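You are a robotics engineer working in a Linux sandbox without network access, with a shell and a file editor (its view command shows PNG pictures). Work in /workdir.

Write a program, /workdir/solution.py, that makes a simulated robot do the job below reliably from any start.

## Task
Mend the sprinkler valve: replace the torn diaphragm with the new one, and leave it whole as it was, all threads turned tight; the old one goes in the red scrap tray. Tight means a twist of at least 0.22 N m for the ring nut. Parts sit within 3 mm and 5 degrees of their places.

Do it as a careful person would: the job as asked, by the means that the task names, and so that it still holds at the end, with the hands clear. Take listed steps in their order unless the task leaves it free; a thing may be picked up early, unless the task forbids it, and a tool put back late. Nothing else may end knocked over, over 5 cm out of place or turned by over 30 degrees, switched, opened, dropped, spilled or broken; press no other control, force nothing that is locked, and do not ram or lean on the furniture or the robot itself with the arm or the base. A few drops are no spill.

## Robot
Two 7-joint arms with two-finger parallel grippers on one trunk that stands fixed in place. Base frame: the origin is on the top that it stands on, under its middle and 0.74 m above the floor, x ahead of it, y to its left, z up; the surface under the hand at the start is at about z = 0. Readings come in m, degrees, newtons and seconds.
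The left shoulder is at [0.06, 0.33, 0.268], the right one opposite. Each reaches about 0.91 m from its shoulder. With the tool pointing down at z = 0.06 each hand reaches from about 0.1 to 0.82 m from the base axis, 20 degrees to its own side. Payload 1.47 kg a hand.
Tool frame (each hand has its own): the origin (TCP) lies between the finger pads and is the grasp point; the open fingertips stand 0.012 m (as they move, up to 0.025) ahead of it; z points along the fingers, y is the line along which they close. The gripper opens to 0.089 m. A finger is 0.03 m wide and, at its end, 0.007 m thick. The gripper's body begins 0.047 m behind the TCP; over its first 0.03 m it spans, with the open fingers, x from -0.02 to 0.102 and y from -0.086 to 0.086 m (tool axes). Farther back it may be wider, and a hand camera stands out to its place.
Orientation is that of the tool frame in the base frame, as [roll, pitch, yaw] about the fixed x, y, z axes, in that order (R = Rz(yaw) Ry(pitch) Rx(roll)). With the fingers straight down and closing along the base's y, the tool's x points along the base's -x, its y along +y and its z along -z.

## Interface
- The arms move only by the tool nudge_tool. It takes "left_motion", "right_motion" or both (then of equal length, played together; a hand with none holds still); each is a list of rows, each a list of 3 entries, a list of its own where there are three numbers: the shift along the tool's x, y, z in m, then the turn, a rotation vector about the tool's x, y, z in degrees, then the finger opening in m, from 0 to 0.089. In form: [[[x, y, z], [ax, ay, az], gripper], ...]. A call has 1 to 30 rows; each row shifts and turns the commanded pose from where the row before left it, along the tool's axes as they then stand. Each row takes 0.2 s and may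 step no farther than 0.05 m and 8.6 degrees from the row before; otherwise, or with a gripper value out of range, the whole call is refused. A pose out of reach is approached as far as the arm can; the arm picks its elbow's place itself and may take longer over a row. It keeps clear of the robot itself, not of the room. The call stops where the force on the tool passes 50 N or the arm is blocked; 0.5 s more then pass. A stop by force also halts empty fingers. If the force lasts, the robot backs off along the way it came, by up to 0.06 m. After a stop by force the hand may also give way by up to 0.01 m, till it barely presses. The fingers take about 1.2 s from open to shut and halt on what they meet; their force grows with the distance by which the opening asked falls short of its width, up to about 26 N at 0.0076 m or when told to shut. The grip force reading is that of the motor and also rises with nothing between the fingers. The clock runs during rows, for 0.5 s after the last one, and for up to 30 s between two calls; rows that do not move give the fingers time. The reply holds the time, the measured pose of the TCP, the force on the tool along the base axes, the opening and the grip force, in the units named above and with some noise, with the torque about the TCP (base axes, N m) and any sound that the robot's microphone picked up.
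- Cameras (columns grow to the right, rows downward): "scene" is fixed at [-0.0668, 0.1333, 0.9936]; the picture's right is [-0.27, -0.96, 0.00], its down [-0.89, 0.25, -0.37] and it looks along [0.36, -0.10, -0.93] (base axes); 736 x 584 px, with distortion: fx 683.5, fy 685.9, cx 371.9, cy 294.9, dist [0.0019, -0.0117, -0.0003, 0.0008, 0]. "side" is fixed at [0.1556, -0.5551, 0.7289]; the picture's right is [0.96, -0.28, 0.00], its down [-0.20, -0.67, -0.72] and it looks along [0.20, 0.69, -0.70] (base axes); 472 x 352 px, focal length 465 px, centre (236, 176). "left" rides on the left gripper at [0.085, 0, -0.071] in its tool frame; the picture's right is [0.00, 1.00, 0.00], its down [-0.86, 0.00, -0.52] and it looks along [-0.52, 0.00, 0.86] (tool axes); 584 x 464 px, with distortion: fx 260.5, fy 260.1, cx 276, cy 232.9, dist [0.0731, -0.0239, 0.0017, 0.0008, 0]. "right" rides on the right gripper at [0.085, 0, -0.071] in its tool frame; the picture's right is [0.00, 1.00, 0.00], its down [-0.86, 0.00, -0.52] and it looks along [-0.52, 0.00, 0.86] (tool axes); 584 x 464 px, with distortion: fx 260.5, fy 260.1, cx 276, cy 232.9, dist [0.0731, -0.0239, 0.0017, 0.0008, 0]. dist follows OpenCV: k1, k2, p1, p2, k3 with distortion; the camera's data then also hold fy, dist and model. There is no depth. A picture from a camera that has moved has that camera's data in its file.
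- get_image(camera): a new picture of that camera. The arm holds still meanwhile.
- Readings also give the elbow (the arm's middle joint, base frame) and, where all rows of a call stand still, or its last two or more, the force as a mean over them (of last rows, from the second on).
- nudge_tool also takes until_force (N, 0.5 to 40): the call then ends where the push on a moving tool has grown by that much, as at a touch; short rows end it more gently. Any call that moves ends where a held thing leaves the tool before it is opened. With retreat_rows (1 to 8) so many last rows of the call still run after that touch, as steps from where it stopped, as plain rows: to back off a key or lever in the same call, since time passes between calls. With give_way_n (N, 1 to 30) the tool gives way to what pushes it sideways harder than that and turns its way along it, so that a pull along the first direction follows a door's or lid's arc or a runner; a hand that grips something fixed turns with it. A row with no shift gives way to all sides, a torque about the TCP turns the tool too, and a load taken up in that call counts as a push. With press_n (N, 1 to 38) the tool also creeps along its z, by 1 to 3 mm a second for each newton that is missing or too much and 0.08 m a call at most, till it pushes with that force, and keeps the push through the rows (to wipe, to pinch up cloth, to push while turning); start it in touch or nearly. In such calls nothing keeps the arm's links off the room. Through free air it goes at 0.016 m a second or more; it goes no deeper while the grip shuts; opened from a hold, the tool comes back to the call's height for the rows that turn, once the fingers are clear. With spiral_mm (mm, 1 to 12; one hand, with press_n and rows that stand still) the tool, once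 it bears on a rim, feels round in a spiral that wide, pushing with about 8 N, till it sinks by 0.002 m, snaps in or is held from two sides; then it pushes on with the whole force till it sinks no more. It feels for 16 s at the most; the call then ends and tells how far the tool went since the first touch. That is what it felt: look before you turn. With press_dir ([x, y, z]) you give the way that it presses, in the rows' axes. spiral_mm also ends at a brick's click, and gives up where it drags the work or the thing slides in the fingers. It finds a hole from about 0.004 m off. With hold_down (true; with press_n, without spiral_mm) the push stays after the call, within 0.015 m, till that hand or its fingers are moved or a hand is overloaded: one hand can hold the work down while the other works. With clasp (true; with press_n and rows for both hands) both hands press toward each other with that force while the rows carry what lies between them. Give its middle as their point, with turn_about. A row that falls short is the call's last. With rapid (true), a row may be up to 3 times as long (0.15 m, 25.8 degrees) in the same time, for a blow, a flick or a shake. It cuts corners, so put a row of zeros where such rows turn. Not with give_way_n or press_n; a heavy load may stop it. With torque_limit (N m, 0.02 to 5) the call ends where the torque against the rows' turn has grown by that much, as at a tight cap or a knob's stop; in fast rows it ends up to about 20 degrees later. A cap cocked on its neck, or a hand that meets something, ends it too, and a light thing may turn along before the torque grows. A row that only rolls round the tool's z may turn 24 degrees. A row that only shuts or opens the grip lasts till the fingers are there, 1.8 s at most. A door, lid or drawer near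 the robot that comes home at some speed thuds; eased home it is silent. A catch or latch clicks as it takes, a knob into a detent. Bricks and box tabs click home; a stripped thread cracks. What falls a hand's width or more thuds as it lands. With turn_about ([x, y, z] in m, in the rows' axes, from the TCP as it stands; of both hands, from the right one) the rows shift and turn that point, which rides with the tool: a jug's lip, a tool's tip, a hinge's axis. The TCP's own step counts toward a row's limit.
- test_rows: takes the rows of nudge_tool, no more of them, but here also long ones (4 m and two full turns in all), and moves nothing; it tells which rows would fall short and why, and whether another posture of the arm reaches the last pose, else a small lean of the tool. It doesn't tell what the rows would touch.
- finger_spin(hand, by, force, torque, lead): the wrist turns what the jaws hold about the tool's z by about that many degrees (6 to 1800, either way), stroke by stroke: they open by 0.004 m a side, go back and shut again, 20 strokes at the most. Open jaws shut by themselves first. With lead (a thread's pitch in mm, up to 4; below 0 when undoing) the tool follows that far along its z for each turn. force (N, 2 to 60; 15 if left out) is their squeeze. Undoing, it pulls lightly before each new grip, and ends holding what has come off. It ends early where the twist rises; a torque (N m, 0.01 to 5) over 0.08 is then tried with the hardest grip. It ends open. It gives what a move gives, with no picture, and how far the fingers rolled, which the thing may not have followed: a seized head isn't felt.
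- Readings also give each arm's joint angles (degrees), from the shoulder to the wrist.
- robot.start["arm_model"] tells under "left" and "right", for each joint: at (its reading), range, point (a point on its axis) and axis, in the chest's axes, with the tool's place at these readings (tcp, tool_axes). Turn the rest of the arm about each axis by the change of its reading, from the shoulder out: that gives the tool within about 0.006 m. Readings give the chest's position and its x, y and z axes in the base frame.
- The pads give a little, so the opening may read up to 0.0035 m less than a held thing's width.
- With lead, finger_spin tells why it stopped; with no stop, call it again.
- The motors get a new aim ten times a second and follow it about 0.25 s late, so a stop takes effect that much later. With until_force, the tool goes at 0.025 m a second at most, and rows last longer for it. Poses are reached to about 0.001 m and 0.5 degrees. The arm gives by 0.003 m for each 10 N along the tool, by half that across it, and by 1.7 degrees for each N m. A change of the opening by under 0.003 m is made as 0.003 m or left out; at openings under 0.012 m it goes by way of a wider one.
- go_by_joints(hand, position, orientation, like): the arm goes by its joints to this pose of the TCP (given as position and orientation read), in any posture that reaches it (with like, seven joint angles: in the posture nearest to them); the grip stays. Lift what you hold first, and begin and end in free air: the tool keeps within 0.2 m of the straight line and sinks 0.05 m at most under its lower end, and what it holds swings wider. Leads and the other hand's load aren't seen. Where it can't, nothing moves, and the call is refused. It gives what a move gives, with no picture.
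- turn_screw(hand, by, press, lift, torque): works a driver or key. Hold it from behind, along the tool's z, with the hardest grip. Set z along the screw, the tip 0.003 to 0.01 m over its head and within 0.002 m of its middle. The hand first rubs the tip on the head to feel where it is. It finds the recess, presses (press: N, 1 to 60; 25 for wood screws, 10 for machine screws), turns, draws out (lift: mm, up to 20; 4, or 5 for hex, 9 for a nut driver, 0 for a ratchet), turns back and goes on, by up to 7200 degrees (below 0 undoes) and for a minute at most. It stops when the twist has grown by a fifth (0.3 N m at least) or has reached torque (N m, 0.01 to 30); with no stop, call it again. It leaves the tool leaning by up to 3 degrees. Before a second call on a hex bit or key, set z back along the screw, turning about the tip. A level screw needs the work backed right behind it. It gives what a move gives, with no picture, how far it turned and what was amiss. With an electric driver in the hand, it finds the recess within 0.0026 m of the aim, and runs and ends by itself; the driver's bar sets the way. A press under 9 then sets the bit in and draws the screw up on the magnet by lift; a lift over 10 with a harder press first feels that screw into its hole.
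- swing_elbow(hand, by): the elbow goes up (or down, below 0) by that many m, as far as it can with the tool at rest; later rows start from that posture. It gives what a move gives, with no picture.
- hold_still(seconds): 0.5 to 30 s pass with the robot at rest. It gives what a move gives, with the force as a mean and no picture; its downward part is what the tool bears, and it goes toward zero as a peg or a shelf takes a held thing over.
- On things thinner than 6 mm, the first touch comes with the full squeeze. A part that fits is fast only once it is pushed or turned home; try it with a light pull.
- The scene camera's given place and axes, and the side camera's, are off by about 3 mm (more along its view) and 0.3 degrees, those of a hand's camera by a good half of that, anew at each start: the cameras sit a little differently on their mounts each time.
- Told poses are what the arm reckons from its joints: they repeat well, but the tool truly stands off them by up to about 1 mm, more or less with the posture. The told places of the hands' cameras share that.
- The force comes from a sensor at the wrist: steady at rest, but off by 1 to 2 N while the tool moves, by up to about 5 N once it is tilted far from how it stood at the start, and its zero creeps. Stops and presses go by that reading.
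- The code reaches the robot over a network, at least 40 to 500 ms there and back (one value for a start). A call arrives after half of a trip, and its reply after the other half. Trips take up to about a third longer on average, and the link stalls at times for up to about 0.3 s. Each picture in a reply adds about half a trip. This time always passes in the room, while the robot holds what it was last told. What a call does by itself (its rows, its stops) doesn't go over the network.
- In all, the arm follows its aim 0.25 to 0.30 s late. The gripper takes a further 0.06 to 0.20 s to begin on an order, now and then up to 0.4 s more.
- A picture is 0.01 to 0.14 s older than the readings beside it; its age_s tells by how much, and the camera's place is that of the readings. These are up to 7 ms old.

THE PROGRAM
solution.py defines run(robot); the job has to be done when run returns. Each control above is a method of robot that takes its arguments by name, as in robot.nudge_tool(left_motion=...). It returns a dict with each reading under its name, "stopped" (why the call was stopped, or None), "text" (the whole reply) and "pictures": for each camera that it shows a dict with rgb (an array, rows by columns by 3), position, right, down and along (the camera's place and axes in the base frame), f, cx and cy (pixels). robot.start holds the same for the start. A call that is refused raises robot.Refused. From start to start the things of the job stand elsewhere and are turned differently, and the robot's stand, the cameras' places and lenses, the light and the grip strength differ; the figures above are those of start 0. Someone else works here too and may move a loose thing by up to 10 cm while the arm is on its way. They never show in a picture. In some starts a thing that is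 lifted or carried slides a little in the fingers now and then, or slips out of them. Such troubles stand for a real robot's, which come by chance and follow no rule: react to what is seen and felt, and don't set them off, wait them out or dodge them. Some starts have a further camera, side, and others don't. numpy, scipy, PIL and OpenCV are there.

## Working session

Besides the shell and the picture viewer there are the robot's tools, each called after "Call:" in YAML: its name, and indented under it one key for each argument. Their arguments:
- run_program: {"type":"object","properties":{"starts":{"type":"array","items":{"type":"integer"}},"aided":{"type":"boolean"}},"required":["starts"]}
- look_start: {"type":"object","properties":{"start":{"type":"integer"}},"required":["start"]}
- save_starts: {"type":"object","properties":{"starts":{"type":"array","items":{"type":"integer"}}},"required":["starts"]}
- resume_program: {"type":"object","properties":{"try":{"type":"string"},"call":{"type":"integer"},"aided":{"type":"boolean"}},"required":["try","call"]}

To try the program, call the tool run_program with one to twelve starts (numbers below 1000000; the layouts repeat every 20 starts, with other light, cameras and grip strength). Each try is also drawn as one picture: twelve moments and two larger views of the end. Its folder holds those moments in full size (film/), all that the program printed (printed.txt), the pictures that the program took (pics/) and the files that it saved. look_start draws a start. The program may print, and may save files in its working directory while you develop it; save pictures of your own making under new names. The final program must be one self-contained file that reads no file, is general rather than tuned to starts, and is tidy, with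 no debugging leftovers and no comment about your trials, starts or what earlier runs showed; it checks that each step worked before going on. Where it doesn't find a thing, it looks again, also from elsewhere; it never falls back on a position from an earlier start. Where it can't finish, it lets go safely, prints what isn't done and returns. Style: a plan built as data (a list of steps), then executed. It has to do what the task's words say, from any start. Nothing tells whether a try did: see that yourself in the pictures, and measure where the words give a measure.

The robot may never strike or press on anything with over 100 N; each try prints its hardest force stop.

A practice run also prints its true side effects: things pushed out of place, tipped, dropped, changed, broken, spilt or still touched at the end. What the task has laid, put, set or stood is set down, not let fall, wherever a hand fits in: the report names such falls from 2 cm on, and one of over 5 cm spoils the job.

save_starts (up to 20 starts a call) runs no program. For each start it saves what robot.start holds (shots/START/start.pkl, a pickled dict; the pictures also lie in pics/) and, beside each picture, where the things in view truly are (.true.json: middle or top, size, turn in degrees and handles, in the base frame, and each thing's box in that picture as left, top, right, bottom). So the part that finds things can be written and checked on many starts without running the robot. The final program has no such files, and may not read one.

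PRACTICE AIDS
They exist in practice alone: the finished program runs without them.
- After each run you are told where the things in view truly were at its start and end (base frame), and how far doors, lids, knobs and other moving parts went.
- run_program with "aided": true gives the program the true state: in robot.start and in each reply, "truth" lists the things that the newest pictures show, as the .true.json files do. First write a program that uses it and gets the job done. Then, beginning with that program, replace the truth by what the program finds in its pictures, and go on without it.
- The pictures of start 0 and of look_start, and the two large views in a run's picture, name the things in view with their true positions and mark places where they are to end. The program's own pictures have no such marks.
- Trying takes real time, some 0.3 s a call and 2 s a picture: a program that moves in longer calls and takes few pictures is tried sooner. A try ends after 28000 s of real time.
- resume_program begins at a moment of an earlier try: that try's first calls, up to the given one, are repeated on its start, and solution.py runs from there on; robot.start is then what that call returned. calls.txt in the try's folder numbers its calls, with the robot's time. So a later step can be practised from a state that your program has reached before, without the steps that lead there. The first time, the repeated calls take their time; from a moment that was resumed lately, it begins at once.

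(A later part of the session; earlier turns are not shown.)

Call:
run_program:
  starts: [200,201,202,203,204,205,206,207,208,209,210,211]

```text
start 200: the program ran to its end; ended at 497 s after 245 calls; force stops 0; side effects: none; picture: runs/047_start200/film.png
truly, at the start (base frame, m): new diaphragm middle [0.185, -0.134, 0.014], turned 113.0 degrees; valve bonnet middle [0.33, 0.12, 0.107], turned -90.0 degrees; ring nut middle [0.33, 0.12, 0.082], turned -90.0 degrees; red scrap tray top [0.201, 0.051, 0.004], turned 56.0 degrees; leaflet middle [0.555, 0.246, 0.133], turned -80.0 degrees; red scrap tray middle [0.201, 0.051, 0.013], turned 56.0 degrees
truly, at the end (base frame, m): new diaphragm middle [0.33, 0.12, 0.084], turned 112.0 degrees; valve bonnet middle [0.33, 0.12, 0.107], turned -91.0 degrees; ring nut middle [0.33, 0.12, 0.082], turned 133.0 degrees; torn diaphragm middle [0.201, 0.051, 0.018], turned -94.0 degrees; red scrap tray top [0.201, 0.051, 0.004], turned 56.0 degrees; red scrap tray middle [0.201, 0.051, 0.013], turned 56.0 degrees; leaflet middle [0.555, 0.246, 0.133], turned -80.0 degrees
set aside spring: it slipped out of the fingers; trying again
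insert spring: it slipped out of the fingers; trying again
insert spring: it has to be taken anew, straight and by the main hand; trying again
insert spring: it has to be taken anew, straight and by the main hand; trying again
The valve is mended and tight, and the torn diaphragm is in the scrap tray.

start 201: the program ran to its end; ended at 727 s after 6449 calls; force stops 0; side effects: none; picture: runs/047_start201/film.png
truly, at the start (base frame, m): new diaphragm middle [0.081, -0.055, 0.014], turned 25.0 degrees; valve bonnet middle [0.23, 0.02, 0.107], turned -90.0 degrees; ring nut middle [0.23, 0.02, 0.082], turned -90.0 degrees; red scrap tray top [0.29, -0.25, 0.004], turned -90.0 degrees; leaflet middle [0.461, 0.127, 0.133], turned -91.0 degrees; red scrap tray middle [0.29, -0.25, 0.013], turned -90.0 degrees
truly, at the end (base frame, m): new diaphragm middle [0.082, -0.054, 0.014], turned 25.0 degrees; valve spring middle [0.058, -0.008, 0.008], turned 173.0 degrees; valve bonnet middle [0.416, -0.2, 0.032], turned -90.0 degrees; ring nut middle [0.112, -0.137, 0.01], turned -49.0 degrees; torn diaphragm middle [0.23, 0.02, 0.084], turned -90.0 degrees; red scrap tray top [0.29, -0.25, 0.004], turned -90.0 degrees
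set aside spring: it slipped out of the fingers; trying again
set aside spring: the arm did not get where it was sent; trying again
set aside spring: the arm did not get where it was sent; trying again
set aside spring: no hand can get at it; trying again
set aside spring: it is not where it was; trying again
set aside spring: the fingers did not get hold of it; trying again
set aside spring: it is not where it was; trying again
set aside spring: the fingers did not get hold of it; trying again
set aside spring: the arm did not get where it was sent; trying again
set aside spring: the arm did not get where it was sent; trying again
set aside spring: the arm did not get where it was sent; trying again
set aside spring: the arm did not get where it was sent; trying again
set aside spring: the arm did not get where it was sent; trying again
set aside spring: the arm did not get where it was sent; trying again
set aside spring: the arm did not get where it was sent; trying again
set aside spring: the arm did not get where it was sent; trying again
Stopped at 'set aside spring': the arm did not get where it was sent.
Not done: set aside spring, scrap torn diaphragm, insert new diaphragm, insert spring, insert bonnet, screw on ring nut, withdraw.

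start 202: the program ran to its end; ended at 393 s after 200 calls; force stops 0; side effects: none; picture: runs/047_start202/film.png
truly, at the start (base frame, m): new diaphragm middle [0.188, -0.1, 0.014], turned 41.0 degrees; valve bonnet middle [0.38, 0.12, 0.107], turned -90.0 degrees; ring nut middle [0.38, 0.12, 0.082], turned -90.0 degrees; red scrap tray top [0.325, -0.149, 0.004], turned -165.0 degrees; leaflet middle [0.624, 0.083, 0.133], turned -106.0 degrees; red scrap tray middle [0.325, -0.149, 0.013], turned -165.0 degrees
truly, at the end (base frame, m): new diaphragm middle [0.38, 0.12, 0.084], turned 54.0 degrees; valve bonnet middle [0.38, 0.12, 0.107], turned -87.0 degrees; ring nut middle [0.38, 0.12, 0.082], turned 60.0 degrees; torn diaphragm middle [0.326, -0.148, 0.018], turned -90.0 degrees; red scrap tray top [0.325, -0.149, 0.004], turned -165.0 degrees; leaflet middle [0.624, 0.083, 0.133], turned -106.0 degrees; red scrap tray middle [0.325, -0.149, 0.013], turned -165.0 degrees
insert new diaphragm: it is not where it was; trying again
The valve is mended and tight, and the torn diaphragm is in the scrap tray.

start 203: the program ran to its end; ended at 458 s after 282 calls; force stops 0; side effects: none; picture: runs/047_start203/film.png
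truly, at the start (base frame, m): new diaphragm middle [0.126, -0.197, 0.014], turned 17.0 degrees; valve bonnet middle [0.23, 0.12, 0.107], turned -90.0 degrees; ring nut middle [0.23, 0.12, 0.082], turned -90.0 degrees; red scrap tray top [0.127, 0.087, 0.004], turned -96.0 degrees; leaflet middle [0.464, 0.17, 0.133], turned -94.0 degrees; red scrap tray middle [0.127, 0.087, 0.013], turned -96.0 degrees
truly, at the end (base frame, m): new diaphragm middle [0.23, 0.12, 0.084], turned 18.0 degrees; valve bonnet middle [0.23, 0.12, 0.107], turned -89.0 degrees; ring nut middle [0.23, 0.12, 0.082], turned 76.0 degrees; torn diaphragm middle [0.128, 0.087, 0.018], turned -90.0 degrees; red scrap tray top [0.127, 0.087, 0.004], turned -96.0 degrees; red scrap tray middle [0.127, 0.087, 0.013], turned -96.0 degrees; leaflet middle [0.464, 0.17, 0.133], turned -94.0 degrees
insert new diaphragm: it is not where it was; trying again
insert new diaphragm: the arm did not get where it was sent; trying again
insert new diaphragm: it has to be taken anew, straight and by the main hand; trying again
The valve is mended and tight, and the torn diaphragm is in the scrap tray.

start 204: the program ran to its end; ended at 415 s after 193 calls; force stops 0; side effects: none; picture: runs/047_start204/film.png
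truly, at the start (base frame, m): new diaphragm middle [0.143, 0.032, 0.014], turned -53.0 degrees; valve bonnet middle [0.23, 0.07, 0.107], turned -90.0 degrees; ring nut middle [0.23, 0.07, 0.082], turned -90.0 degrees; red scrap tray top [0.171, -0.208, 0.004], turned 108.0 degrees; leaflet middle [0.451, -0.006, 0.133], turned -108.0 degrees; red scrap tray middle [0.171, -0.208, 0.013], turned 108.0 degrees
truly, at the end (base frame, m): new diaphragm middle [0.23, 0.07, 0.084], turned -54.0 degrees; valve bonnet middle [0.23, 0.071, 0.107], turned -91.0 degrees; ring nut middle [0.23, 0.07, 0.082], turned 73.0 degrees; torn diaphragm middle [0.17, -0.208, 0.018], turned -89.0 degrees; red scrap tray top [0.171, -0.209, 0.004], turned 108.0 degrees; leaflet middle [0.451, -0.006, 0.133], turned -108.0 degrees; red scrap tray middle [0.171, -0.209, 0.013], turned 108.0 degrees
insert new diaphragm: it is not where it was; trying again
insert spring: it is not where it was; trying again
The valve is mended and tight, and the torn diaphragm is in the scrap tray.

start 205: the program ran to its end; ended at 460 s after 195 calls; force stops 0; side effects: none; picture: runs/047_start205/film.png
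truly, at the start (base frame, m): new diaphragm middle [0.184, -0.094, 0.014], turned 170.0 degrees; valve bonnet middle [0.38, 0.12, 0.107], turned -90.0 degrees; ring nut middle [0.38, 0.12, 0.082], turned -90.0 degrees; red scrap tray top [0.4, -0.074, 0.004], turned 8.0 degrees; red scrap tray middle [0.4, -0.074, 0.013], turned 8.0 degrees; leaflet middle [0.604, 0.171, 0.133], turned -85.0 degrees
truly, at the end (base frame, m): new diaphragm middle [0.38, 0.12, 0.084], turned 170.0 degrees; valve bonnet middle [0.38, 0.12, 0.107], turned -89.0 degrees; ring nut middle [0.38, 0.12, 0.082], turned 61.0 degrees; torn diaphragm middle [0.401, -0.074, 0.018], turned -91.0 degrees; red scrap tray top [0.4, -0.074, 0.004], turned 8.0 degrees; leaflet middle [0.604, 0.171, 0.133], turned -85.0 degrees; red scrap tray middle [0.4, -0.074, 0.013], turned 8.0 degrees
The valve is mended and tight, and the torn diaphragm is in the scrap tray.

start 206: the program ran to its end; ended at 622 s after 267 calls; force stops 0; side effects: none; picture: runs/047_start206/film.png
truly, at the start (base frame, m): new diaphragm middle [0.167, -0.023, 0.014], turned 138.0 degrees; valve bonnet middle [0.33, 0.12, 0.107], turned -90.0 degrees; ring nut middle [0.33, 0.12, 0.082], turned -90.0 degrees; red scrap tray top [0.346, -0.134, 0.004], turned 97.0 degrees; red scrap tray middle [0.346, -0.134, 0.013], turned 97.0 degrees; leaflet middle [0.557, 0.237, 0.133], turned -94.0 degrees
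truly, at the end (base frame, m): new diaphragm middle [0.329, 0.12, 0.084], turned 139.0 degrees; valve bonnet middle [0.331, 0.12, 0.107], turned -87.0 degrees; ring nut middle [0.33, 0.12, 0.082], turned 56.0 degrees; torn diaphragm middle [0.346, -0.134, 0.018], turned -90.0 degrees; red scrap tray top [0.346, -0.134, 0.004], turned 97.0 degrees; leaflet middle [0.557, 0.237, 0.133], turned -94.0 degrees; red scrap tray middle [0.346, -0.134, 0.013], turned 97.0 degrees
insert spring: it slipped out of the fingers; trying again
insert spring: it has to be taken anew, straight and by the main hand; trying again
insert spring: it has to be taken anew, straight and by the main hand; trying again
screw on ring nut: it did not sink into its seat; trying again
The valve is mended and tight, and the torn diaphragm is in the scrap tray.

start 207: the program ran to its end; ended at 401 s after 195 calls; force stops 0; side effects: none; picture: runs/047_start207/film.png
truly, at the start (base frame, m): new diaphragm middle [0.245, -0.023, 0.014], turned -110.0 degrees; valve bonnet middle [0.23, 0.17, 0.107], turned -90.0 degrees; ring nut middle [0.23, 0.17, 0.082], turned -90.0 degrees; red scrap tray top [0.114, -0.119, 0.004], turned -9.0 degrees; leaflet middle [0.475, 0.085, 0.133], turned -73.0 degrees
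truly, at the end (base frame, m): new diaphragm middle [0.23, 0.169, 0.084], turned -110.0 degrees; valve bonnet middle [0.23, 0.17, 0.107], turned -90.0 degrees; ring nut middle [0.23, 0.17, 0.082], turned 73.0 degrees; torn diaphragm middle [0.114, -0.119, 0.018], turned -106.0 degrees; red scrap tray top [0.114, -0.119, 0.004], turned -9.0 degrees; leaflet middle [0.475, 0.085, 0.133], turned -73.0 degrees; red scrap tray middle [0.114, -0.119, 0.013], turned -9.0 degrees
insert new diaphragm: it is not where it was; trying again
The valve is mended and tight, and the torn diaphragm is in the scrap tray.

start 208: the program ran to its end; ended at 396 s after 199 calls; force stops 0; side effects: none; picture: runs/047_start208/film.png
truly, at the start (base frame, m): new diaphragm middle [0.231, -0.328, 0.014], turned -93.0 degrees; valve bonnet middle [0.23, 0.07, 0.107], turned -90.0 degrees; ring nut middle [0.23, 0.07, 0.082], turned -90.0 degrees; red scrap tray top [0.258, -0.146, 0.004], turned -6.0 degrees; leaflet middle [0.485, 0.102, 0.133], turned -99.0 degrees; red scrap tray middle [0.258, -0.146, 0.013], turned -6.0 degrees
truly, at the end (base frame, m): valve bonnet middle [0.229, 0.07, 0.107], turned -90.0 degrees; ring nut middle [0.23, 0.07, 0.082], turned 76.0 degrees; torn diaphragm middle [0.259, -0.145, 0.018], turned -90.0 degrees; red scrap tray top [0.258, -0.147, 0.004], turned -6.0 degrees; leaflet middle [0.485, 0.102, 0.133], turned -99.0 degrees; red scrap tray middle [0.258, -0.147, 0.013], turned -6.0 degrees
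insert new diaphragm: it is not where it was; trying again
The valve is mended and tight, and the torn diaphragm is in the scrap tray.

start 209: the program ran to its end; ended at 392 s after 195 calls; force stops 0; side effects: none; picture: runs/047_start209/film.png
truly, at the start (base frame, m): new diaphragm middle [0.171, -0.042, 0.014], turned 89.0 degrees; valve bonnet middle [0.28, 0.12, 0.107], turned -90.0 degrees; ring nut middle [0.28, 0.12, 0.082], turned -90.0 degrees; red scrap tray top [0.225, -0.16, 0.004], turned -175.0 degrees; leaflet middle [0.556, 0.007, 0.133], turned -90.0 degrees; red scrap tray middle [0.225, -0.16, 0.013], turned -175.0 degrees
truly, at the end (base frame, m): new diaphragm middle [0.28, 0.12, 0.084], turned 89.0 degrees; valve bonnet middle [0.28, 0.12, 0.107], turned -93.0 degrees; ring nut middle [0.28, 0.12, 0.082], turned 75.0 degrees; torn diaphragm middle [0.228, -0.162, 0.018], turned -92.0 degrees; red scrap tray top [0.225, -0.16, 0.004], turned -175.0 degrees; leaflet middle [0.556, 0.007, 0.133], turned -90.0 degrees; red scrap tray middle [0.225, -0.16, 0.013], turned -175.0 degrees
The valve is mended and tight, and the torn diaphragm is in the scrap tray.

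start 210: the program ran to its end; ended at 475 s after 239 calls; force stops 0; side effects: none; picture: runs/047_start210/film.png
truly, at the start (base frame, m): new diaphragm middle [0.089, -0.048, 0.014], turned 15.0 degrees; valve bonnet middle [0.23, 0.17, 0.107], turned -90.0 degrees; ring nut middle [0.23, 0.17, 0.082], turned -90.0 degrees; red scrap tray top [0.202, -0.103, 0.004], turned 90.0 degrees; leaflet middle [0.453, 0.2, 0.133], turned -76.0 degrees; red scrap tray middle [0.202, -0.103, 0.013], turned 90.0 degrees
truly, at the end (base frame, m): new diaphragm middle [0.23, 0.17, 0.084], turned 16.0 degrees; valve bonnet middle [0.23, 0.171, 0.107], turned -91.0 degrees; ring nut middle [0.23, 0.17, 0.082], turned 61.0 degrees; torn diaphragm middle [0.203, -0.102, 0.018], turned -91.0 degrees; red scrap tray top [0.202, -0.103, 0.004], turned 90.0 degrees; leaflet middle [0.453, 0.2, 0.133], turned -76.0 degrees; red scrap tray middle [0.202, -0.103, 0.013], turned 90.0 degrees
insert new diaphragm: it has to be taken anew, straight and by the main hand; trying again
insert spring: it is not where it was; trying again
insert spring: it has to be taken anew, straight and by the main hand; trying again
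The valve is mended and tight, and the torn diaphragm is in the scrap tray.

start 211: the program ran to its end; ended at 491 s after 253 calls; force stops 0; side effects: none; picture: runs/047_start211/film.png
truly, at the start (base frame, m): new diaphragm middle [0.221, -0.166, 0.014], turned -31.0 degrees; valve bonnet middle [0.28, 0.07, 0.107], turned -90.0 degrees; ring nut middle [0.28, 0.07, 0.082], turned -90.0 degrees; red scrap tray top [0.34, -0.2, 0.004], turned -90.0 degrees; leaflet middle [0.544, 0.144, 0.133], turned -102.0 degrees; red scrap tray middle [0.34, -0.2, 0.013], turned -90.0 degrees
truly, at the end (base frame, m): new diaphragm middle [0.28, 0.07, 0.084], turned -31.0 degrees; valve bonnet middle [0.28, 0.07, 0.107], turned -90.0 degrees; ring nut middle [0.28, 0.07, 0.082], turned 69.0 degrees; torn diaphragm middle [0.34, -0.201, 0.018], turned -90.0 degrees; red scrap tray top [0.34, -0.2, 0.004], turned -90.0 degrees; leaflet middle [0.544, 0.144, 0.133], turned -102.0 degrees; red scrap tray middle [0.34, -0.2, 0.013], turned -90.0 degrees
set aside spring: it slipped out of the fingers; trying again
insert spring: it has to be taken anew, straight and by the main hand; trying again
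screw on ring nut: it slipped out of the fingers; trying again
screw on ring nut: it has to be taken anew, straight and by the main hand; trying again
The valve is mended and tight, and the torn diaphragm is in the scrap tray.
```

```bash
cd /workdir && cmp mend.py solution.py && echo same; ls runs/047_start201 runs/047_start201/film; ls runs/047_start201/pics | wc -l; grep -v test_rows runs/047_start201/calls.txt | sed -n '75,200p' | awk '{printf "%s:%s:%s ", $1,$2,substr($4,1,5)}'
```

```text
same
runs/047_start201:
calls.txt
film
film.png
pics
printed.txt
solution.py

runs/047_start201/film:
00_0s.png
01_24s.png
02_64s.png
03_93s.png
04_145s.png
05_183s.png
06_250s.png
07_311s.png
08_426s.png
09_525s.png
10_679s.png
11_727s.png
44
206:182.8:nudge 207:182.8:get_i 208:187.1:nudge 209:192.9:nudge 684:225.9:nudge 685:230.2:nudge 831:246.4:nudge 832:247.4:nudge 833:247.4:get_i 834:250.3:nudge 835:256.9:nudge 836:259.1:nudge 1305:291.1:nudge 1306:295.1:nudge 1778:334.7:nudge 1779:341.3:nudge 1780:342.9:nudge 1781:343.0:get_i 1784:351.9:nudge 1785:355.9:nudge 1786:355.9:get_i 1788:360.9:nudge 1789:360.9:get_i 1790:365.1:nudge 1791:366.9:nudge 1792:368.5:nudge 1793:370.1:nudge 1795:372.7:nudge 1796:372.8:get_i 2050:393.8:nudge 2051:393.8:get_i 2181:411.7:nudge 2182:419.4:nudge 2183:419.4:get_i 2184:423.4:nudge 2185:424.7:nudge 2186:426.1:nudge 2187:427.7:nudge 2189:431.2:nudge 2190:431.3:get_i 2722:469.1:nudge 2723:473.9:nudge 3255:511.1:nudge 3256:512.7:nudge 3788:548.4:nudge 4320:584.1:nudge 4852:620.3:nudge 5384:655.3:nudge 5916:690.9:nudge 6448:725.9:nudge 6449:726.7:nudge 
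```

View /workdir/runs/047_start201/film.png

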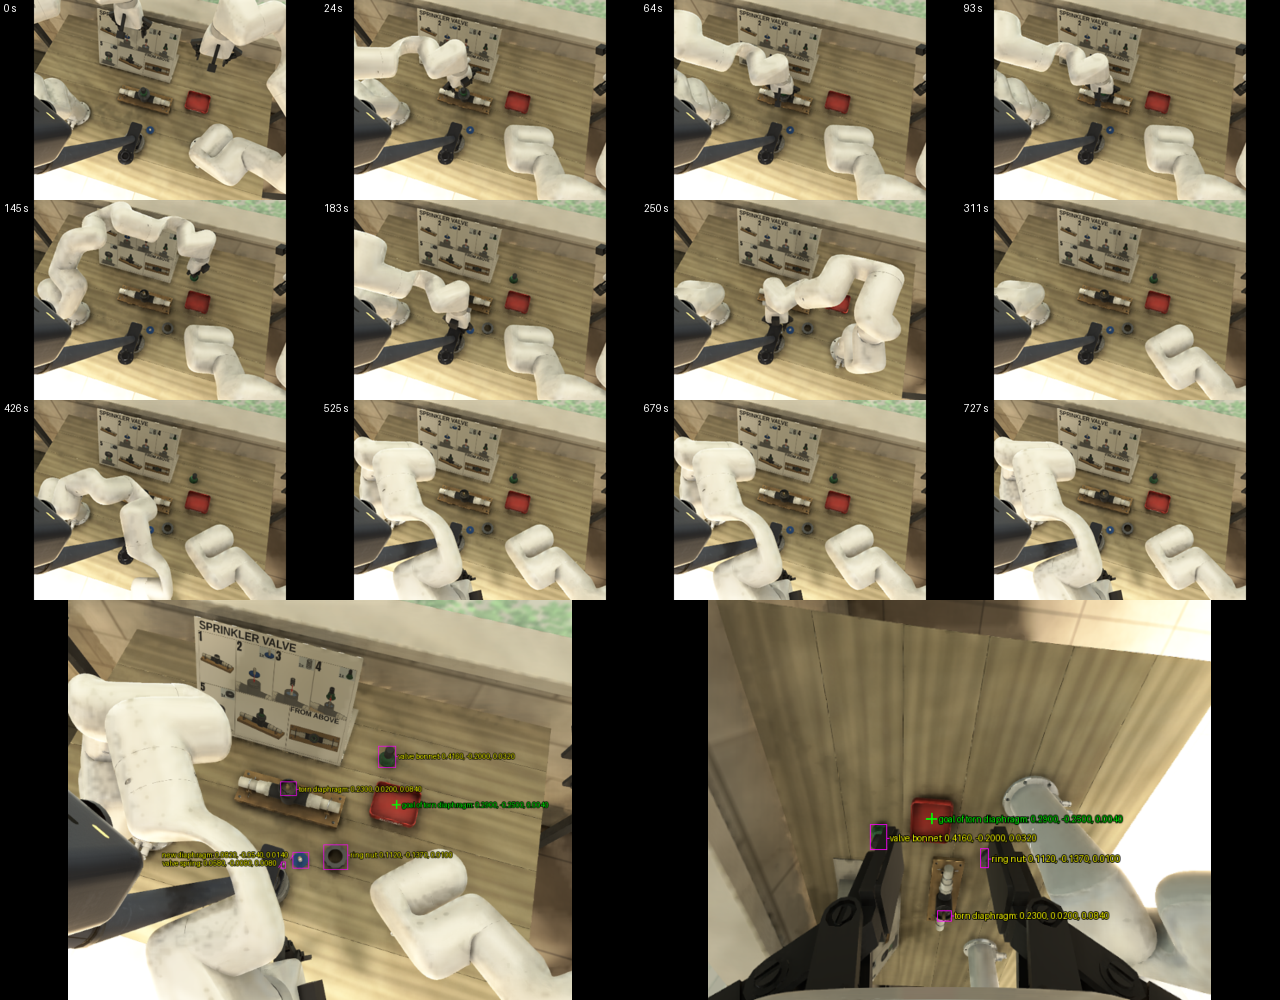

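View /workdir/runs/047_start208/film.png

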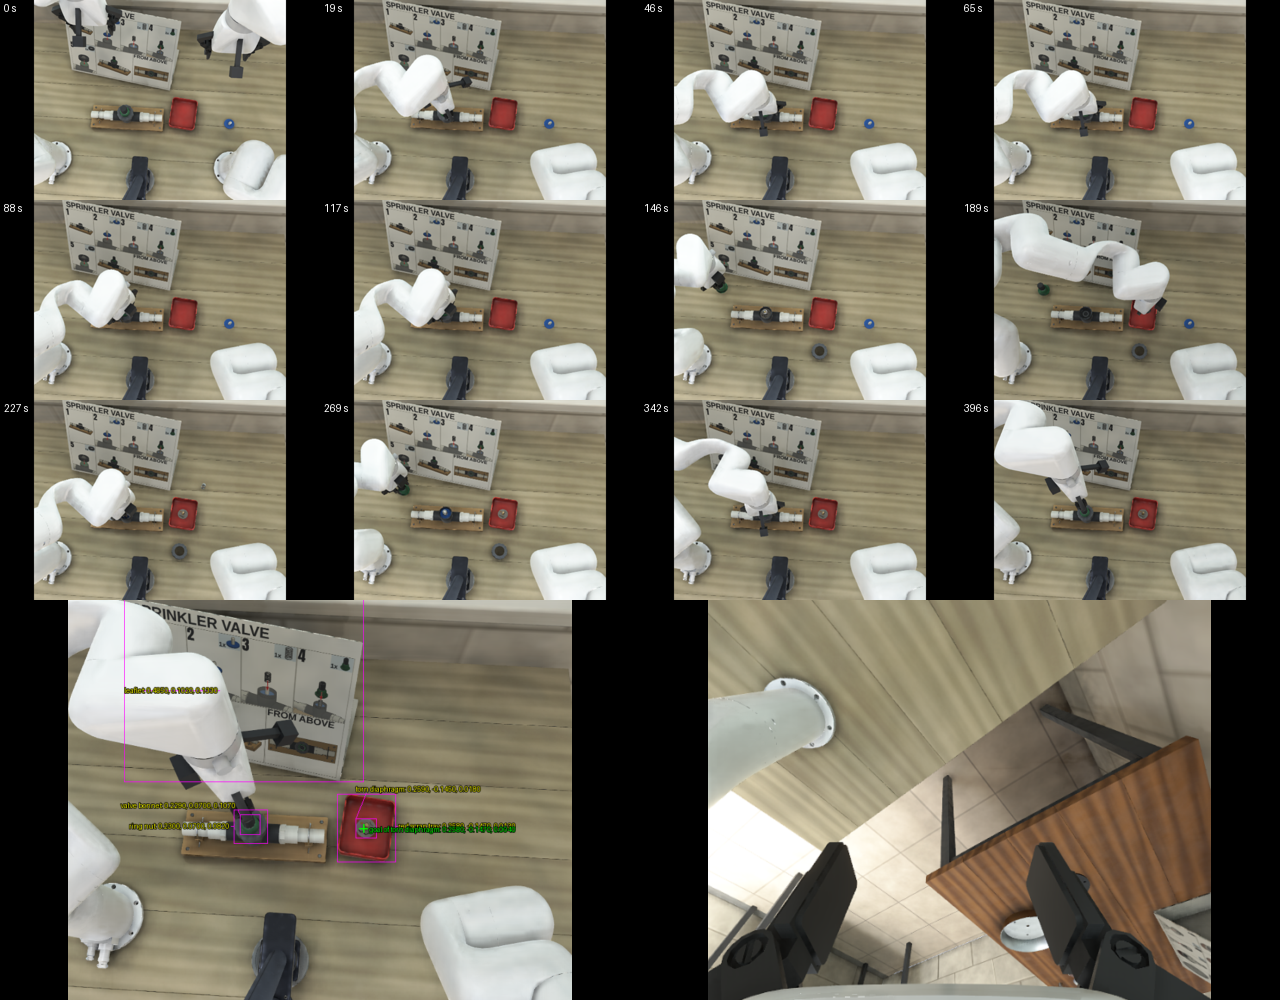

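Call:
run_program:
  starts: [212,213,214,215,216,217,218,219,220,221,222,223]

```text
start 212: the program ran to its end; ended at 452 s after 199 calls; force stops 0; side effects: none; picture: runs/048_start212/film.png
truly, at the start (base frame, m): new diaphragm middle [0.327, 0.154, 0.014], turned -153.0 degrees; valve bonnet middle [0.23, 0.22, 0.107], turned -90.0 degrees; ring nut middle [0.23, 0.22, 0.082], turned -90.0 degrees; red scrap tray top [0.29, -0.05, 0.004], turned -90.0 degrees; leaflet middle [0.513, 0.301, 0.133], turned -86.0 degrees; red scrap tray middle [0.29, -0.05, 0.013], turned -90.0 degrees
truly, at the end (base frame, m): new diaphragm middle [0.23, 0.22, 0.084], turned -153.0 degrees; valve bonnet middle [0.23, 0.22, 0.107], turned -89.0 degrees; ring nut middle [0.23, 0.22, 0.082], turned 61.0 degrees; torn diaphragm middle [0.29, -0.049, 0.018], turned -90.0 degrees; red scrap tray top [0.29, -0.05, 0.004], turned -90.0 degrees; leaflet middle [0.513, 0.301, 0.133], turned -86.0 degrees; red scrap tray middle [0.29, -0.05, 0.013], turned -90.0 degrees
The valve is mended and tight, and the torn diaphragm is in the scrap tray.

start 213: the program ran to its end; ended at 373 s after 198 calls; force stops 0; side effects: none; picture: runs/048_start213/film.png
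truly, at the start (base frame, m): new diaphragm middle [0.212, -0.009, 0.014], turned 147.0 degrees; valve bonnet middle [0.38, 0.12, 0.107], turned -90.0 degrees; ring nut middle [0.38, 0.12, 0.082], turned -90.0 degrees; red scrap tray top [0.282, -0.142, 0.004], turned -131.0 degrees; red scrap tray middle [0.282, -0.142, 0.013], turned -131.0 degrees; leaflet middle [0.607, 0.096, 0.133], turned -106.0 degrees
truly, at the end (base frame, m): new diaphragm middle [0.38, 0.119, 0.084], turned 146.0 degrees; valve bonnet middle [0.38, 0.12, 0.107], turned -90.0 degrees; ring nut middle [0.38, 0.12, 0.082], turned 76.0 degrees; torn diaphragm middle [0.281, -0.143, 0.018], turned -106.0 degrees; red scrap tray top [0.282, -0.142, 0.004], turned -131.0 degrees; leaflet middle [0.607, 0.096, 0.133], turned -106.0 degrees; red scrap tray middle [0.282, -0.142, 0.013], turned -131.0 degrees
insert new diaphragm: it is not where it was; trying again
The valve is mended and tight, and the torn diaphragm is in the scrap tray.

start 214: the program ran to its end; ended at 364 s after 191 calls; force stops 0; side effects: none; picture: runs/048_start214/film.png
truly, at the start (base frame, m): new diaphragm middle [0.289, -0.11, 0.014], turned -34.0 degrees; valve bonnet middle [0.33, 0.12, 0.107], turned -90.0 degrees; ring nut middle [0.33, 0.12, 0.082], turned -90.0 degrees; red scrap tray top [0.39, -0.15, 0.004], turned -90.0 degrees; red scrap tray middle [0.39, -0.15, 0.013], turned -90.0 degrees; leaflet middle [0.542, 0.233, 0.133], turned -91.0 degrees
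truly, at the end (base frame, m): new diaphragm middle [0.33, 0.12, 0.084], turned -34.0 degrees; valve bonnet middle [0.33, 0.12, 0.107], turned -89.0 degrees; ring nut middle [0.33, 0.12, 0.082], turned 118.0 degrees; torn diaphragm middle [0.391, -0.15, 0.018], turned -90.0 degrees; red scrap tray top [0.39, -0.151, 0.004], turned -90.0 degrees; leaflet middle [0.542, 0.233, 0.133], turned -91.0 degrees; red scrap tray middle [0.39, -0.151, 0.013], turned -90.0 degrees
The valve is mended and tight, and the torn diaphragm is in the scrap tray.

start 215: the program ran to its end; ended at 398 s after 198 calls; force stops 0; side effects: none; picture: runs/048_start215/film.png
truly, at the start (base frame, m): new diaphragm middle [0.147, 0.031, 0.014], turned 69.0 degrees; valve bonnet middle [0.23, 0.07, 0.107], turned -90.0 degrees; ring nut middle [0.23, 0.07, 0.082], turned -90.0 degrees; red scrap tray top [0.186, -0.182, 0.004], turned -153.0 degrees; leaflet middle [0.472, -0.028, 0.133], turned -100.0 degrees; red scrap tray middle [0.186, -0.182, 0.013], turned -153.0 degrees
truly, at the end (base frame, m): new diaphragm middle [0.23, 0.07, 0.084], turned 74.0 degrees; valve bonnet middle [0.23, 0.07, 0.107], turned -91.0 degrees; ring nut middle [0.23, 0.07, 0.082], turned 76.0 degrees; torn diaphragm middle [0.185, -0.183, 0.018], turned -89.0 degrees; red scrap tray top [0.186, -0.182, 0.004], turned -153.0 degrees; leaflet middle [0.472, -0.028, 0.133], turned -100.0 degrees; red scrap tray middle [0.186, -0.182, 0.013], turned -153.0 degrees
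insert new diaphragm: it is not where it was; trying again
The valve is mended and tight, and the torn diaphragm is in the scrap tray.

start 216: the program ran to its end; ended at 407 s after 192 calls; force stops 0; side effects: none; picture: runs/048_start216/film.png
truly, at the start (base frame, m): new diaphragm middle [0.128, -0.024, 0.014], turned 162.0 degrees; valve bonnet middle [0.33, 0.12, 0.107], turned -90.0 degrees; ring nut middle [0.33, 0.12, 0.082], turned -90.0 degrees; red scrap tray top [0.279, -0.174, 0.004], turned 150.0 degrees; leaflet middle [0.575, 0.032, 0.133], turned -93.0 degrees; red scrap tray middle [0.279, -0.174, 0.013], turned 150.0 degrees
truly, at the end (base frame, m): new diaphragm middle [0.33, 0.121, 0.084], turned 165.0 degrees; valve bonnet middle [0.331, 0.12, 0.107], turned -91.0 degrees; ring nut middle [0.33, 0.12, 0.082], turned 75.0 degrees; torn diaphragm middle [0.279, -0.174, 0.018], turned -90.0 degrees; red scrap tray top [0.279, -0.174, 0.004], turned 150.0 degrees; leaflet middle [0.575, 0.032, 0.133], turned -93.0 degrees; red scrap tray middle [0.279, -0.174, 0.013], turned 150.0 degrees
The valve is mended and tight, and the torn diaphragm is in the scrap tray.

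start 217: the program ran to its end; ended at 471 s after 271 calls; force stops 0; side effects: none; picture: runs/048_start217/film.png
truly, at the start (base frame, m): new diaphragm middle [0.061, -0.209, 0.014], turned 3.0 degrees; valve bonnet middle [0.18, 0.07, 0.107], turned -90.0 degrees; ring nut middle [0.18, 0.07, 0.082], turned -90.0 degrees; red scrap tray top [0.24, -0.2, 0.004], turned -90.0 degrees; leaflet middle [0.391, 0.101, 0.133], turned -96.0 degrees; red scrap tray middle [0.24, -0.2, 0.013], turned -90.0 degrees
truly, at the end (base frame, m): new diaphragm middle [0.18, 0.07, 0.084], turned 174.0 degrees; valve bonnet middle [0.18, 0.07, 0.107], turned -90.0 degrees; ring nut middle [0.18, 0.07, 0.082], turned 115.0 degrees; torn diaphragm middle [0.239, -0.201, 0.018], turned -105.0 degrees; red scrap tray top [0.24, -0.2, 0.004], turned -90.0 degrees; leaflet middle [0.391, 0.101, 0.133], turned -96.0 degrees; red scrap tray middle [0.24, -0.2, 0.013], turned -90.0 degrees
insert new diaphragm: it is not between the fingers; trying again
insert new diaphragm: it has to be taken anew, straight and by the main hand; trying again
The valve is mended and tight, and the torn diaphragm is in the scrap tray.

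start 218: the program ran to its end; ended at 383 s after 195 calls; force stops 0; side effects: none; picture: runs/048_start218/film.png
truly, at the start (base frame, m): new diaphragm middle [0.316, 0.018, 0.014], turned 141.0 degrees; valve bonnet middle [0.23, 0.07, 0.107], turned -90.0 degrees; ring nut middle [0.23, 0.07, 0.082], turned -90.0 degrees; red scrap tray top [0.29, -0.2, 0.004], turned -90.0 degrees; leaflet middle [0.494, 0.038, 0.133], turned -80.0 degrees; red scrap tray middle [0.29, -0.2, 0.013], turned -90.0 degrees
truly, at the end (base frame, m): new diaphragm middle [0.23, 0.07, 0.084], turned 140.0 degrees; valve bonnet middle [0.23, 0.07, 0.107], turned -91.0 degrees; ring nut middle [0.23, 0.07, 0.082], turned 79.0 degrees; torn diaphragm middle [0.29, -0.199, 0.018], turned -89.0 degrees; red scrap tray top [0.29, -0.2, 0.004], turned -90.0 degrees; leaflet middle [0.494, 0.038, 0.133], turned -80.0 degrees; red scrap tray middle [0.29, -0.2, 0.013], turned -90.0 degrees
The valve is mended and tight, and the torn diaphragm is in the scrap tray.

start 219: the program ran to its end; ended at 491 s after 239 calls; force stops 1, the hardest at 59 N; side effects: none; picture: runs/048_start219/film.png
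truly, at the start (base frame, m): new diaphragm middle [0.369, -0.095, 0.014], turned 77.0 degrees; valve bonnet middle [0.28, 0.07, 0.107], turned -90.0 degrees; ring nut middle [0.28, 0.07, 0.082], turned -90.0 degrees; red scrap tray top [0.172, -0.125, 0.004], turned -45.0 degrees; leaflet middle [0.538, 0.144, 0.133], turned -89.0 degrees; red scrap tray middle [0.172, -0.125, 0.013], turned -45.0 degrees
truly, at the end (base frame, m): new diaphragm middle [0.28, 0.07, 0.084], turned 77.0 degrees; valve bonnet middle [0.28, 0.07, 0.107], turned -87.0 degrees; ring nut middle [0.28, 0.07, 0.082], turned 80.0 degrees; torn diaphragm middle [0.171, -0.125, 0.018], turned -90.0 degrees; red scrap tray top [0.172, -0.125, 0.004], turned -45.0 degrees; leaflet middle [0.538, 0.144, 0.133], turned -89.0 degrees; red scrap tray middle [0.172, -0.125, 0.013], turned -45.0 degrees
insert new diaphragm: it is not where it was; trying again
screw on ring nut: the arm did not get where it was sent; trying again
screw on ring nut: it slipped out of the fingers; trying again
screw on ring nut: it has to be taken anew, straight and by the main hand; trying again
The valve is mended and tight, and the torn diaphragm is in the scrap tray.

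start 220: the program ran to its end; ended at 427 s after 198 calls; force stops 0; side effects: none; picture: runs/048_start220/film.png
truly, at the start (base frame, m): new diaphragm middle [0.185, -0.134, 0.014], turned 113.0 degrees; valve bonnet middle [0.33, 0.12, 0.107], turned -90.0 degrees; ring nut middle [0.33, 0.12, 0.082], turned -90.0 degrees; red scrap tray top [0.201, 0.051, 0.004], turned 56.0 degrees; leaflet middle [0.556, 0.245, 0.133], turned -80.0 degrees; red scrap tray middle [0.201, 0.051, 0.013], turned 56.0 degrees
truly, at the end (base frame, m): new diaphragm middle [0.33, 0.12, 0.084], turned 112.0 degrees; valve bonnet middle [0.331, 0.12, 0.107], turned -90.0 degrees; ring nut middle [0.33, 0.12, 0.082], turned 75.0 degrees; torn diaphragm middle [0.2, 0.053, 0.018], turned -90.0 degrees; red scrap tray top [0.201, 0.051, 0.004], turned 56.0 degrees; red scrap tray middle [0.201, 0.051, 0.013], turned 56.0 degrees; leaflet middle [0.556, 0.245, 0.133], turned -80.0 degrees
insert new diaphragm: it is not where it was; trying again
The valve is mended and tight, and the torn diaphragm is in the scrap tray.

start 221: the program ran to its end; ended at 407 s after 208 calls; force stops 0; side effects: none; picture: runs/048_start221/film.png
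truly, at the start (base frame, m): new diaphragm middle [0.081, -0.055, 0.014], turned 25.0 degrees; valve bonnet middle [0.23, 0.02, 0.107], turned -90.0 degrees; ring nut middle [0.23, 0.02, 0.082], turned -90.0 degrees; red scrap tray top [0.29, -0.25, 0.004], turned -90.0 degrees; leaflet middle [0.461, 0.127, 0.133], turned -91.0 degrees; red scrap tray middle [0.29, -0.25, 0.013], turned -90.0 degrees
truly, at the end (base frame, m): new diaphragm middle [0.23, 0.02, 0.084], turned 26.0 degrees; valve bonnet middle [0.23, 0.02, 0.107], turned -89.0 degrees; ring nut middle [0.23, 0.02, 0.082], turned -45.0 degrees; torn diaphragm middle [0.292, -0.249, 0.018], turned -89.0 degrees; red scrap tray top [0.29, -0.25, 0.004], turned -90.0 degrees; leaflet middle [0.461, 0.127, 0.133], turned -91.0 degrees; red scrap tray middle [0.29, -0.25, 0.013], turned -90.0 degrees
insert new diaphragm: it is not where it was; trying again
insert new diaphragm: it has to be taken anew, straight and by the main hand; trying again
The valve is mended and tight, and the torn diaphragm is in the scrap tray.

start 222: the program ran to its end; ended at 381 s after 194 calls; force stops 0; side effects: none; picture: runs/048_start222/film.png
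truly, at the start (base frame, m): new diaphragm middle [0.188, -0.1, 0.014], turned 41.0 degrees; valve bonnet middle [0.38, 0.12, 0.107], turned -90.0 degrees; ring nut middle [0.38, 0.12, 0.082], turned -90.0 degrees; red scrap tray top [0.325, -0.149, 0.004], turned -165.0 degrees; leaflet middle [0.624, 0.083, 0.133], turned -106.0 degrees; red scrap tray middle [0.325, -0.149, 0.013], turned -165.0 degrees
truly, at the end (base frame, m): new diaphragm middle [0.38, 0.12, 0.084], turned 41.0 degrees; valve bonnet middle [0.38, 0.12, 0.107], turned -90.0 degrees; ring nut middle [0.38, 0.12, 0.082], turned 117.0 degrees; torn diaphragm middle [0.325, -0.15, 0.018], turned -90.0 degrees; red scrap tray top [0.325, -0.149, 0.004], turned -165.0 degrees; leaflet middle [0.624, 0.083, 0.133], turned -106.0 degrees; red scrap tray middle [0.325, -0.149, 0.013], turned -165.0 degrees
insert new diaphragm: it is not where it was; trying again
The valve is mended and tight, and the torn diaphragm is in the scrap tray.

start 223: the program ran to its end; ended at 476 s after 278 calls; force stops 0; side effects: none; picture: runs/048_start223/film.png
truly, at the start (base frame, m): new diaphragm middle [0.126, -0.197, 0.014], turned 17.0 degrees; valve bonnet middle [0.23, 0.12, 0.107], turned -90.0 degrees; ring nut middle [0.23, 0.12, 0.082], turned -90.0 degrees; red scrap tray top [0.127, 0.087, 0.004], turned -96.0 degrees; leaflet middle [0.464, 0.17, 0.133], turned -94.0 degrees
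truly, at the end (base frame, m): new diaphragm middle [0.23, 0.12, 0.084], turned 17.0 degrees; valve bonnet middle [0.23, 0.12, 0.107], turned -90.0 degrees; ring nut middle [0.23, 0.12, 0.082], turned 80.0 degrees; torn diaphragm middle [0.135, 0.097, 0.018], turned -90.0 degrees; red scrap tray top [0.127, 0.087, 0.004], turned -96.0 degrees; red scrap tray middle [0.127, 0.087, 0.013], turned -96.0 degrees; leaflet middle [0.464, 0.17, 0.133], turned -94.0 degrees
insert new diaphragm: it has to be taken anew, straight and by the main hand; trying again
The valve is mended and tight, and the torn diaphragm is in the scrap tray.
```

```bash
cd /workdir; awk '{d=$2-p; p=$2; printf "%s:%s(+%.1f):%s ", $1,$2,d,substr($4,1,5)}' runs/048_start219/calls.txt | tr ' ' '\n' | sed -n '135,185p' | tr '\n' ' '; echo; cat drive.tmpl; grep -h "spiral_mm" runs/0*/trace.txt | sed -E 's/.*(F\[[^]]*\]).*first touch: (\[[^]]*\])(.*)/\1 \2 \3/' | cut -c1-220 | tail -24
```

```text
135:252.7(+5.1):nudge 136:257.0(+4.3):nudge 137:258.2(+1.2):nudge 138:259.6(+1.4):nudge 139:259.8(+0.2):test_ 140:263.8(+4.0):nudge 141:264.0(+0.2):get_i 142:267.6(+3.6):nudge 143:267.7(+0.1):get_i 144:267.9(+0.2):test_ 145:269.8(+1.9):nudge 146:271.2(+1.4):nudge 147:272.5(+1.3):nudge 148:274.5(+2.0):nudge 149:275.9(+1.4):nudge 150:277.2(+1.3):nudge 151:277.4(+0.2):test_ 152:281.8(+4.4):nudge 153:286.1(+4.3):nudge 154:287.4(+1.3):nudge 155:288.9(+1.5):nudge 156:289.0(+0.1):test_ 157:293.5(+4.5):nudge 158:293.6(+0.1):get_i 159:297.6(+4.0):nudge 160:297.7(+0.1):get_i 161:298.0(+0.3):test_ 162:299.8(+1.8):nudge 163:301.8(+2.0):nudge 164:303.1(+1.3):nudge 165:305.1(+2.0):nudge 166:307.2(+2.1):nudge 167:308.4(+1.2):nudge 168:308.6(+0.2):test_ 169:313.4(+4.8):nudge 170:318.0(+4.6):nudge 171:319.5(+1.5):nudge 172:336.8(+17.3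):nudge 173:338.6(+1.8):nudge 174:339.5(+0.9):nudge 175:340.9(+1.4):nudge 176:341.1(+0.2):test_ 177:342.4(+1.3):nudge 178:343.2(+0.8):nudge 179:343.4(+0.2):test_ 180:346.4(+3.0):nudge 181:348.9(+2.5):nudge 182:350.9(+2.0):nudge 183:352.0(+1.1):nudge 184:353.3(+1.3):nudge 185:356.4(+3.1):nudge 


# ---- practice only: go on from a resumed moment with the state set by hand
def _clean_run(robot):
    job = Job(robot); T = job.things
    for hand in job.hands: job.rest(hand)
    view = job.scene()
    job.spot(job.tray, view)
    job.main = job.hand = job.hands[_S['main']]
    job.stroke = _S['stroke']; job.main.camera_shift[:2] = np.array(_S['cam']) / 1000
    for name, place in _S['parked'].items():
        T[name].place, T[name].seated, T[name].lost = np.array([*place, 0.0]), False, False
    for name in _S['seated']: T[name].seated = True
    part = T[_S['lost']]; part.seated = False; part.lost = part.fallen = True; part.place = np.array([*_S['near'], 0.0])
    job.valve.lost = False; job.put_valve_at(np.array([*_S['valve'], 0.0]))
    job.table.add(view, ROBOT + job.solids())
    for step in PLAN[_S['step']:_S['end']]:
        try: job.do(*step)
        except GiveUp as e:
            print('GAVE UP', step, e); return
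    print('done')
F[-3.3, -11.7, 8.1] [-0.001, 0.0027, -0.0004] ']
F[-1.1, -3.2, 6.2] [-0.0002, -0.0004, -0.0013] ']
F[-0.1, -0.9, 1.5] [-0.0035, -0.0011, 0.0012] ']
F[-0.5, 0.3, 0.9] [-0.0001, -0.0017, 0.0003] ']
F[1.8, 1.5, -0.3] [0.0002, -0.0004, -0.0032] ']
F[1.1, 1.7, 0.2] [-0.0004, -0.0004, -0.0003] ']
F[3.1, -4.4, 5.3] [-0.0001, 0.0007, -0.0009] ']
F[2.3, -0.8, 6.2] [-0.0032, -0.0024, 0.0009] ']
F[-0.5, -0.2, 9.5] [-0.0003, -0.0005, -0.003] ']
F[0.0, 0.6, 0.5] [-0.0019, -0.0006, 0.0] ']
F[1.5, -0.1, 0.8] [0.0, -0.0039, 0.0001] ']
F[8.3, -2.9, 9.0] [-0.0024, -0.001, 0.0002] ']
F[-0.6, -3.3, 8.8] [-0.0002, 0.0, -0.0018] ']
F[-0.8, 8.9, 9.5] [0.0001, -0.0001, -0.0021] ']
F[2.1, -3.5, 6.4] [-0.0002, -0.0003, -0.0025] ']
F[5.2, -0.5, 3.9] [-0.0033, -0.0002, 0.0005] ']
F[-1.5, 0.6, 2.9] [-0.0016, -0.0014, 0.0012] ']
F[0.6, 0.2, 0.5] [-0.0001, 0.0016, -0.0097] ']
F[0.1, 0.3, 0.3] [-0.0005, -0.0005, -0.0014] ']
F[2.6, 0.8, 7.6] [0.001, 0.0041, -0.0005] ']
F[1.3, -3.5, 8.5] [-0.0029, 0.0012, -0.0012] ']
F[3.5, 8.0, 11.2] [0.0001, -0.0001, -0.0029] ']
F[1.0, 0.6, 6.5] [-0.0044, 0.0029, -0.0043] ']
F[-0.1, -0.6, 0.1] [-0.0002, -0.0001, -0.0005] ']
```

```bash
cd /workdir && cat > solution.py <<'EOF'
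def run(robot):
    s = robot.start
    print(s.get("stopped"), s["left_position"], s["left_grip_width"], s["left_wrist_force"])
    print([l for l in s["text"].split("\n") if not l.startswith(("clock", "left", "right", "chest"))])
EOF
```

```text
(no output)
```

Call:
resume_program:
  try: "048_start219"
  call: 173
  aided: true

```text
start 219: the program ran to its end; ended at 339 s after 0 calls; force stops 0; side effects: sv bonnet is still touched; picture: runs/049_start219/film.png
truly, at the start (base frame, m): new diaphragm middle [0.369, -0.095, 0.014], turned 77.0 degrees; valve bonnet middle [0.28, 0.07, 0.107], turned -90.0 degrees; ring nut middle [0.28, 0.07, 0.082], turned -90.0 degrees; red scrap tray top [0.172, -0.125, 0.004], turned -45.0 degrees; leaflet middle [0.538, 0.144, 0.133], turned -89.0 degrees; red scrap tray middle [0.172, -0.125, 0.013], turned -45.0 degrees
truly, at the end (base frame, m): new diaphragm middle [0.28, 0.07, 0.084], turned 77.0 degrees; valve bonnet middle [0.279, 0.071, 0.107], turned -89.0 degrees; ring nut middle [0.28, 0.07, 0.089], turned -53.0 degrees; torn diaphragm middle [0.171, -0.125, 0.018], turned -90.0 degrees; red scrap tray top [0.172, -0.125, 0.004], turned -45.0 degrees; red scrap tray middle [0.172, -0.125, 0.013], turned -45.0 degrees; leaflet middle [0.538, 0.144, 0.133], turned -89.0 degrees
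stopped in row 7 (left hand): the held thing left the tool; the commanded pose is now the measured one [0.2726, 0.0671, 0.1346] 0.0348 [0.0, 0.4, 0.5]
['stopped in row 7 (left hand): the held thing left the tool; the commanded pose is now the measured one']
```

Call:
resume_program:
  try: "048_start219"
  call: 177
  aided: true

```text
start 219: the program ran to its end; ended at 342 s after 0 calls; force stops 1, the hardest at 59 N; side effects: sv bonnet is still touched; picture: runs/050_start219/film.png
truly, at the start (base frame, m): new diaphragm middle [0.369, -0.095, 0.014], turned 77.0 degrees; valve bonnet middle [0.28, 0.07, 0.107], turned -90.0 degrees; ring nut middle [0.28, 0.07, 0.082], turned -90.0 degrees; red scrap tray top [0.172, -0.125, 0.004], turned -45.0 degrees; leaflet middle [0.538, 0.144, 0.133], turned -89.0 degrees; red scrap tray middle [0.172, -0.125, 0.013], turned -45.0 degrees
truly, at the end (base frame, m): valve bonnet middle [0.278, 0.071, 0.11], turned -87.0 degrees; ring nut middle [0.28, 0.07, 0.089], turned -50.0 degrees; torn diaphragm middle [0.171, -0.125, 0.018], turned -90.0 degrees; red scrap tray top [0.172, -0.125, 0.004], turned -45.0 degrees; red scrap tray middle [0.172, -0.125, 0.013], turned -45.0 degrees; leaflet middle [0.538, 0.144, 0.133], turned -89.0 degrees
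stopped in row 4 (left hand): the force on the tool passed its limit at 59 N (the readings are from after the stop); the commanded pose is now the measured one [0.275, 0.0677, 0.1668] 0.0 [0.1, 0.6, 4.4]
['stops so far: 1, the hardest at 59 N', 'stopped in row 4 (left hand): the force on the tool passed its limit at 59 N (the readings are from after the stop); the commanded pose is now the measured one']
```

Call:
resume_program:
  try: "048_start219"
  call: 172
  aided: true

```text
start 219: the program ran to its end; ended at 337 s after 0 calls; force stops 0; side effects: sv ring is still touched; picture: runs/051_start219/film.png
truly, at the start (base frame, m): new diaphragm middle [0.369, -0.095, 0.014], turned 77.0 degrees; valve bonnet middle [0.28, 0.07, 0.107], turned -90.0 degrees; ring nut middle [0.28, 0.07, 0.082], turned -90.0 degrees; red scrap tray top [0.172, -0.125, 0.004], turned -45.0 degrees; leaflet middle [0.538, 0.144, 0.133], turned -89.0 degrees; red scrap tray middle [0.172, -0.125, 0.013], turned -45.0 degrees
truly, at the end (base frame, m): new diaphragm middle [0.28, 0.07, 0.084], turned 77.0 degrees; valve bonnet middle [0.28, 0.07, 0.107], turned -90.0 degrees; ring nut middle [0.28, 0.07, 0.089], turned -51.0 degrees; torn diaphragm middle [0.171, -0.125, 0.018], turned -90.0 degrees; red scrap tray top [0.172, -0.125, 0.004], turned -45.0 degrees; red scrap tray middle [0.172, -0.125, 0.013], turned -45.0 degrees; leaflet middle [0.538, 0.144, 0.133], turned -89.0 degrees
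None [0.2797, 0.0694, 0.1098] 0.0588 [14.1, 9.9, 7.2]
['the left tool went since the first touch: [-0.0003, -0.0004, -0.0023]']
```

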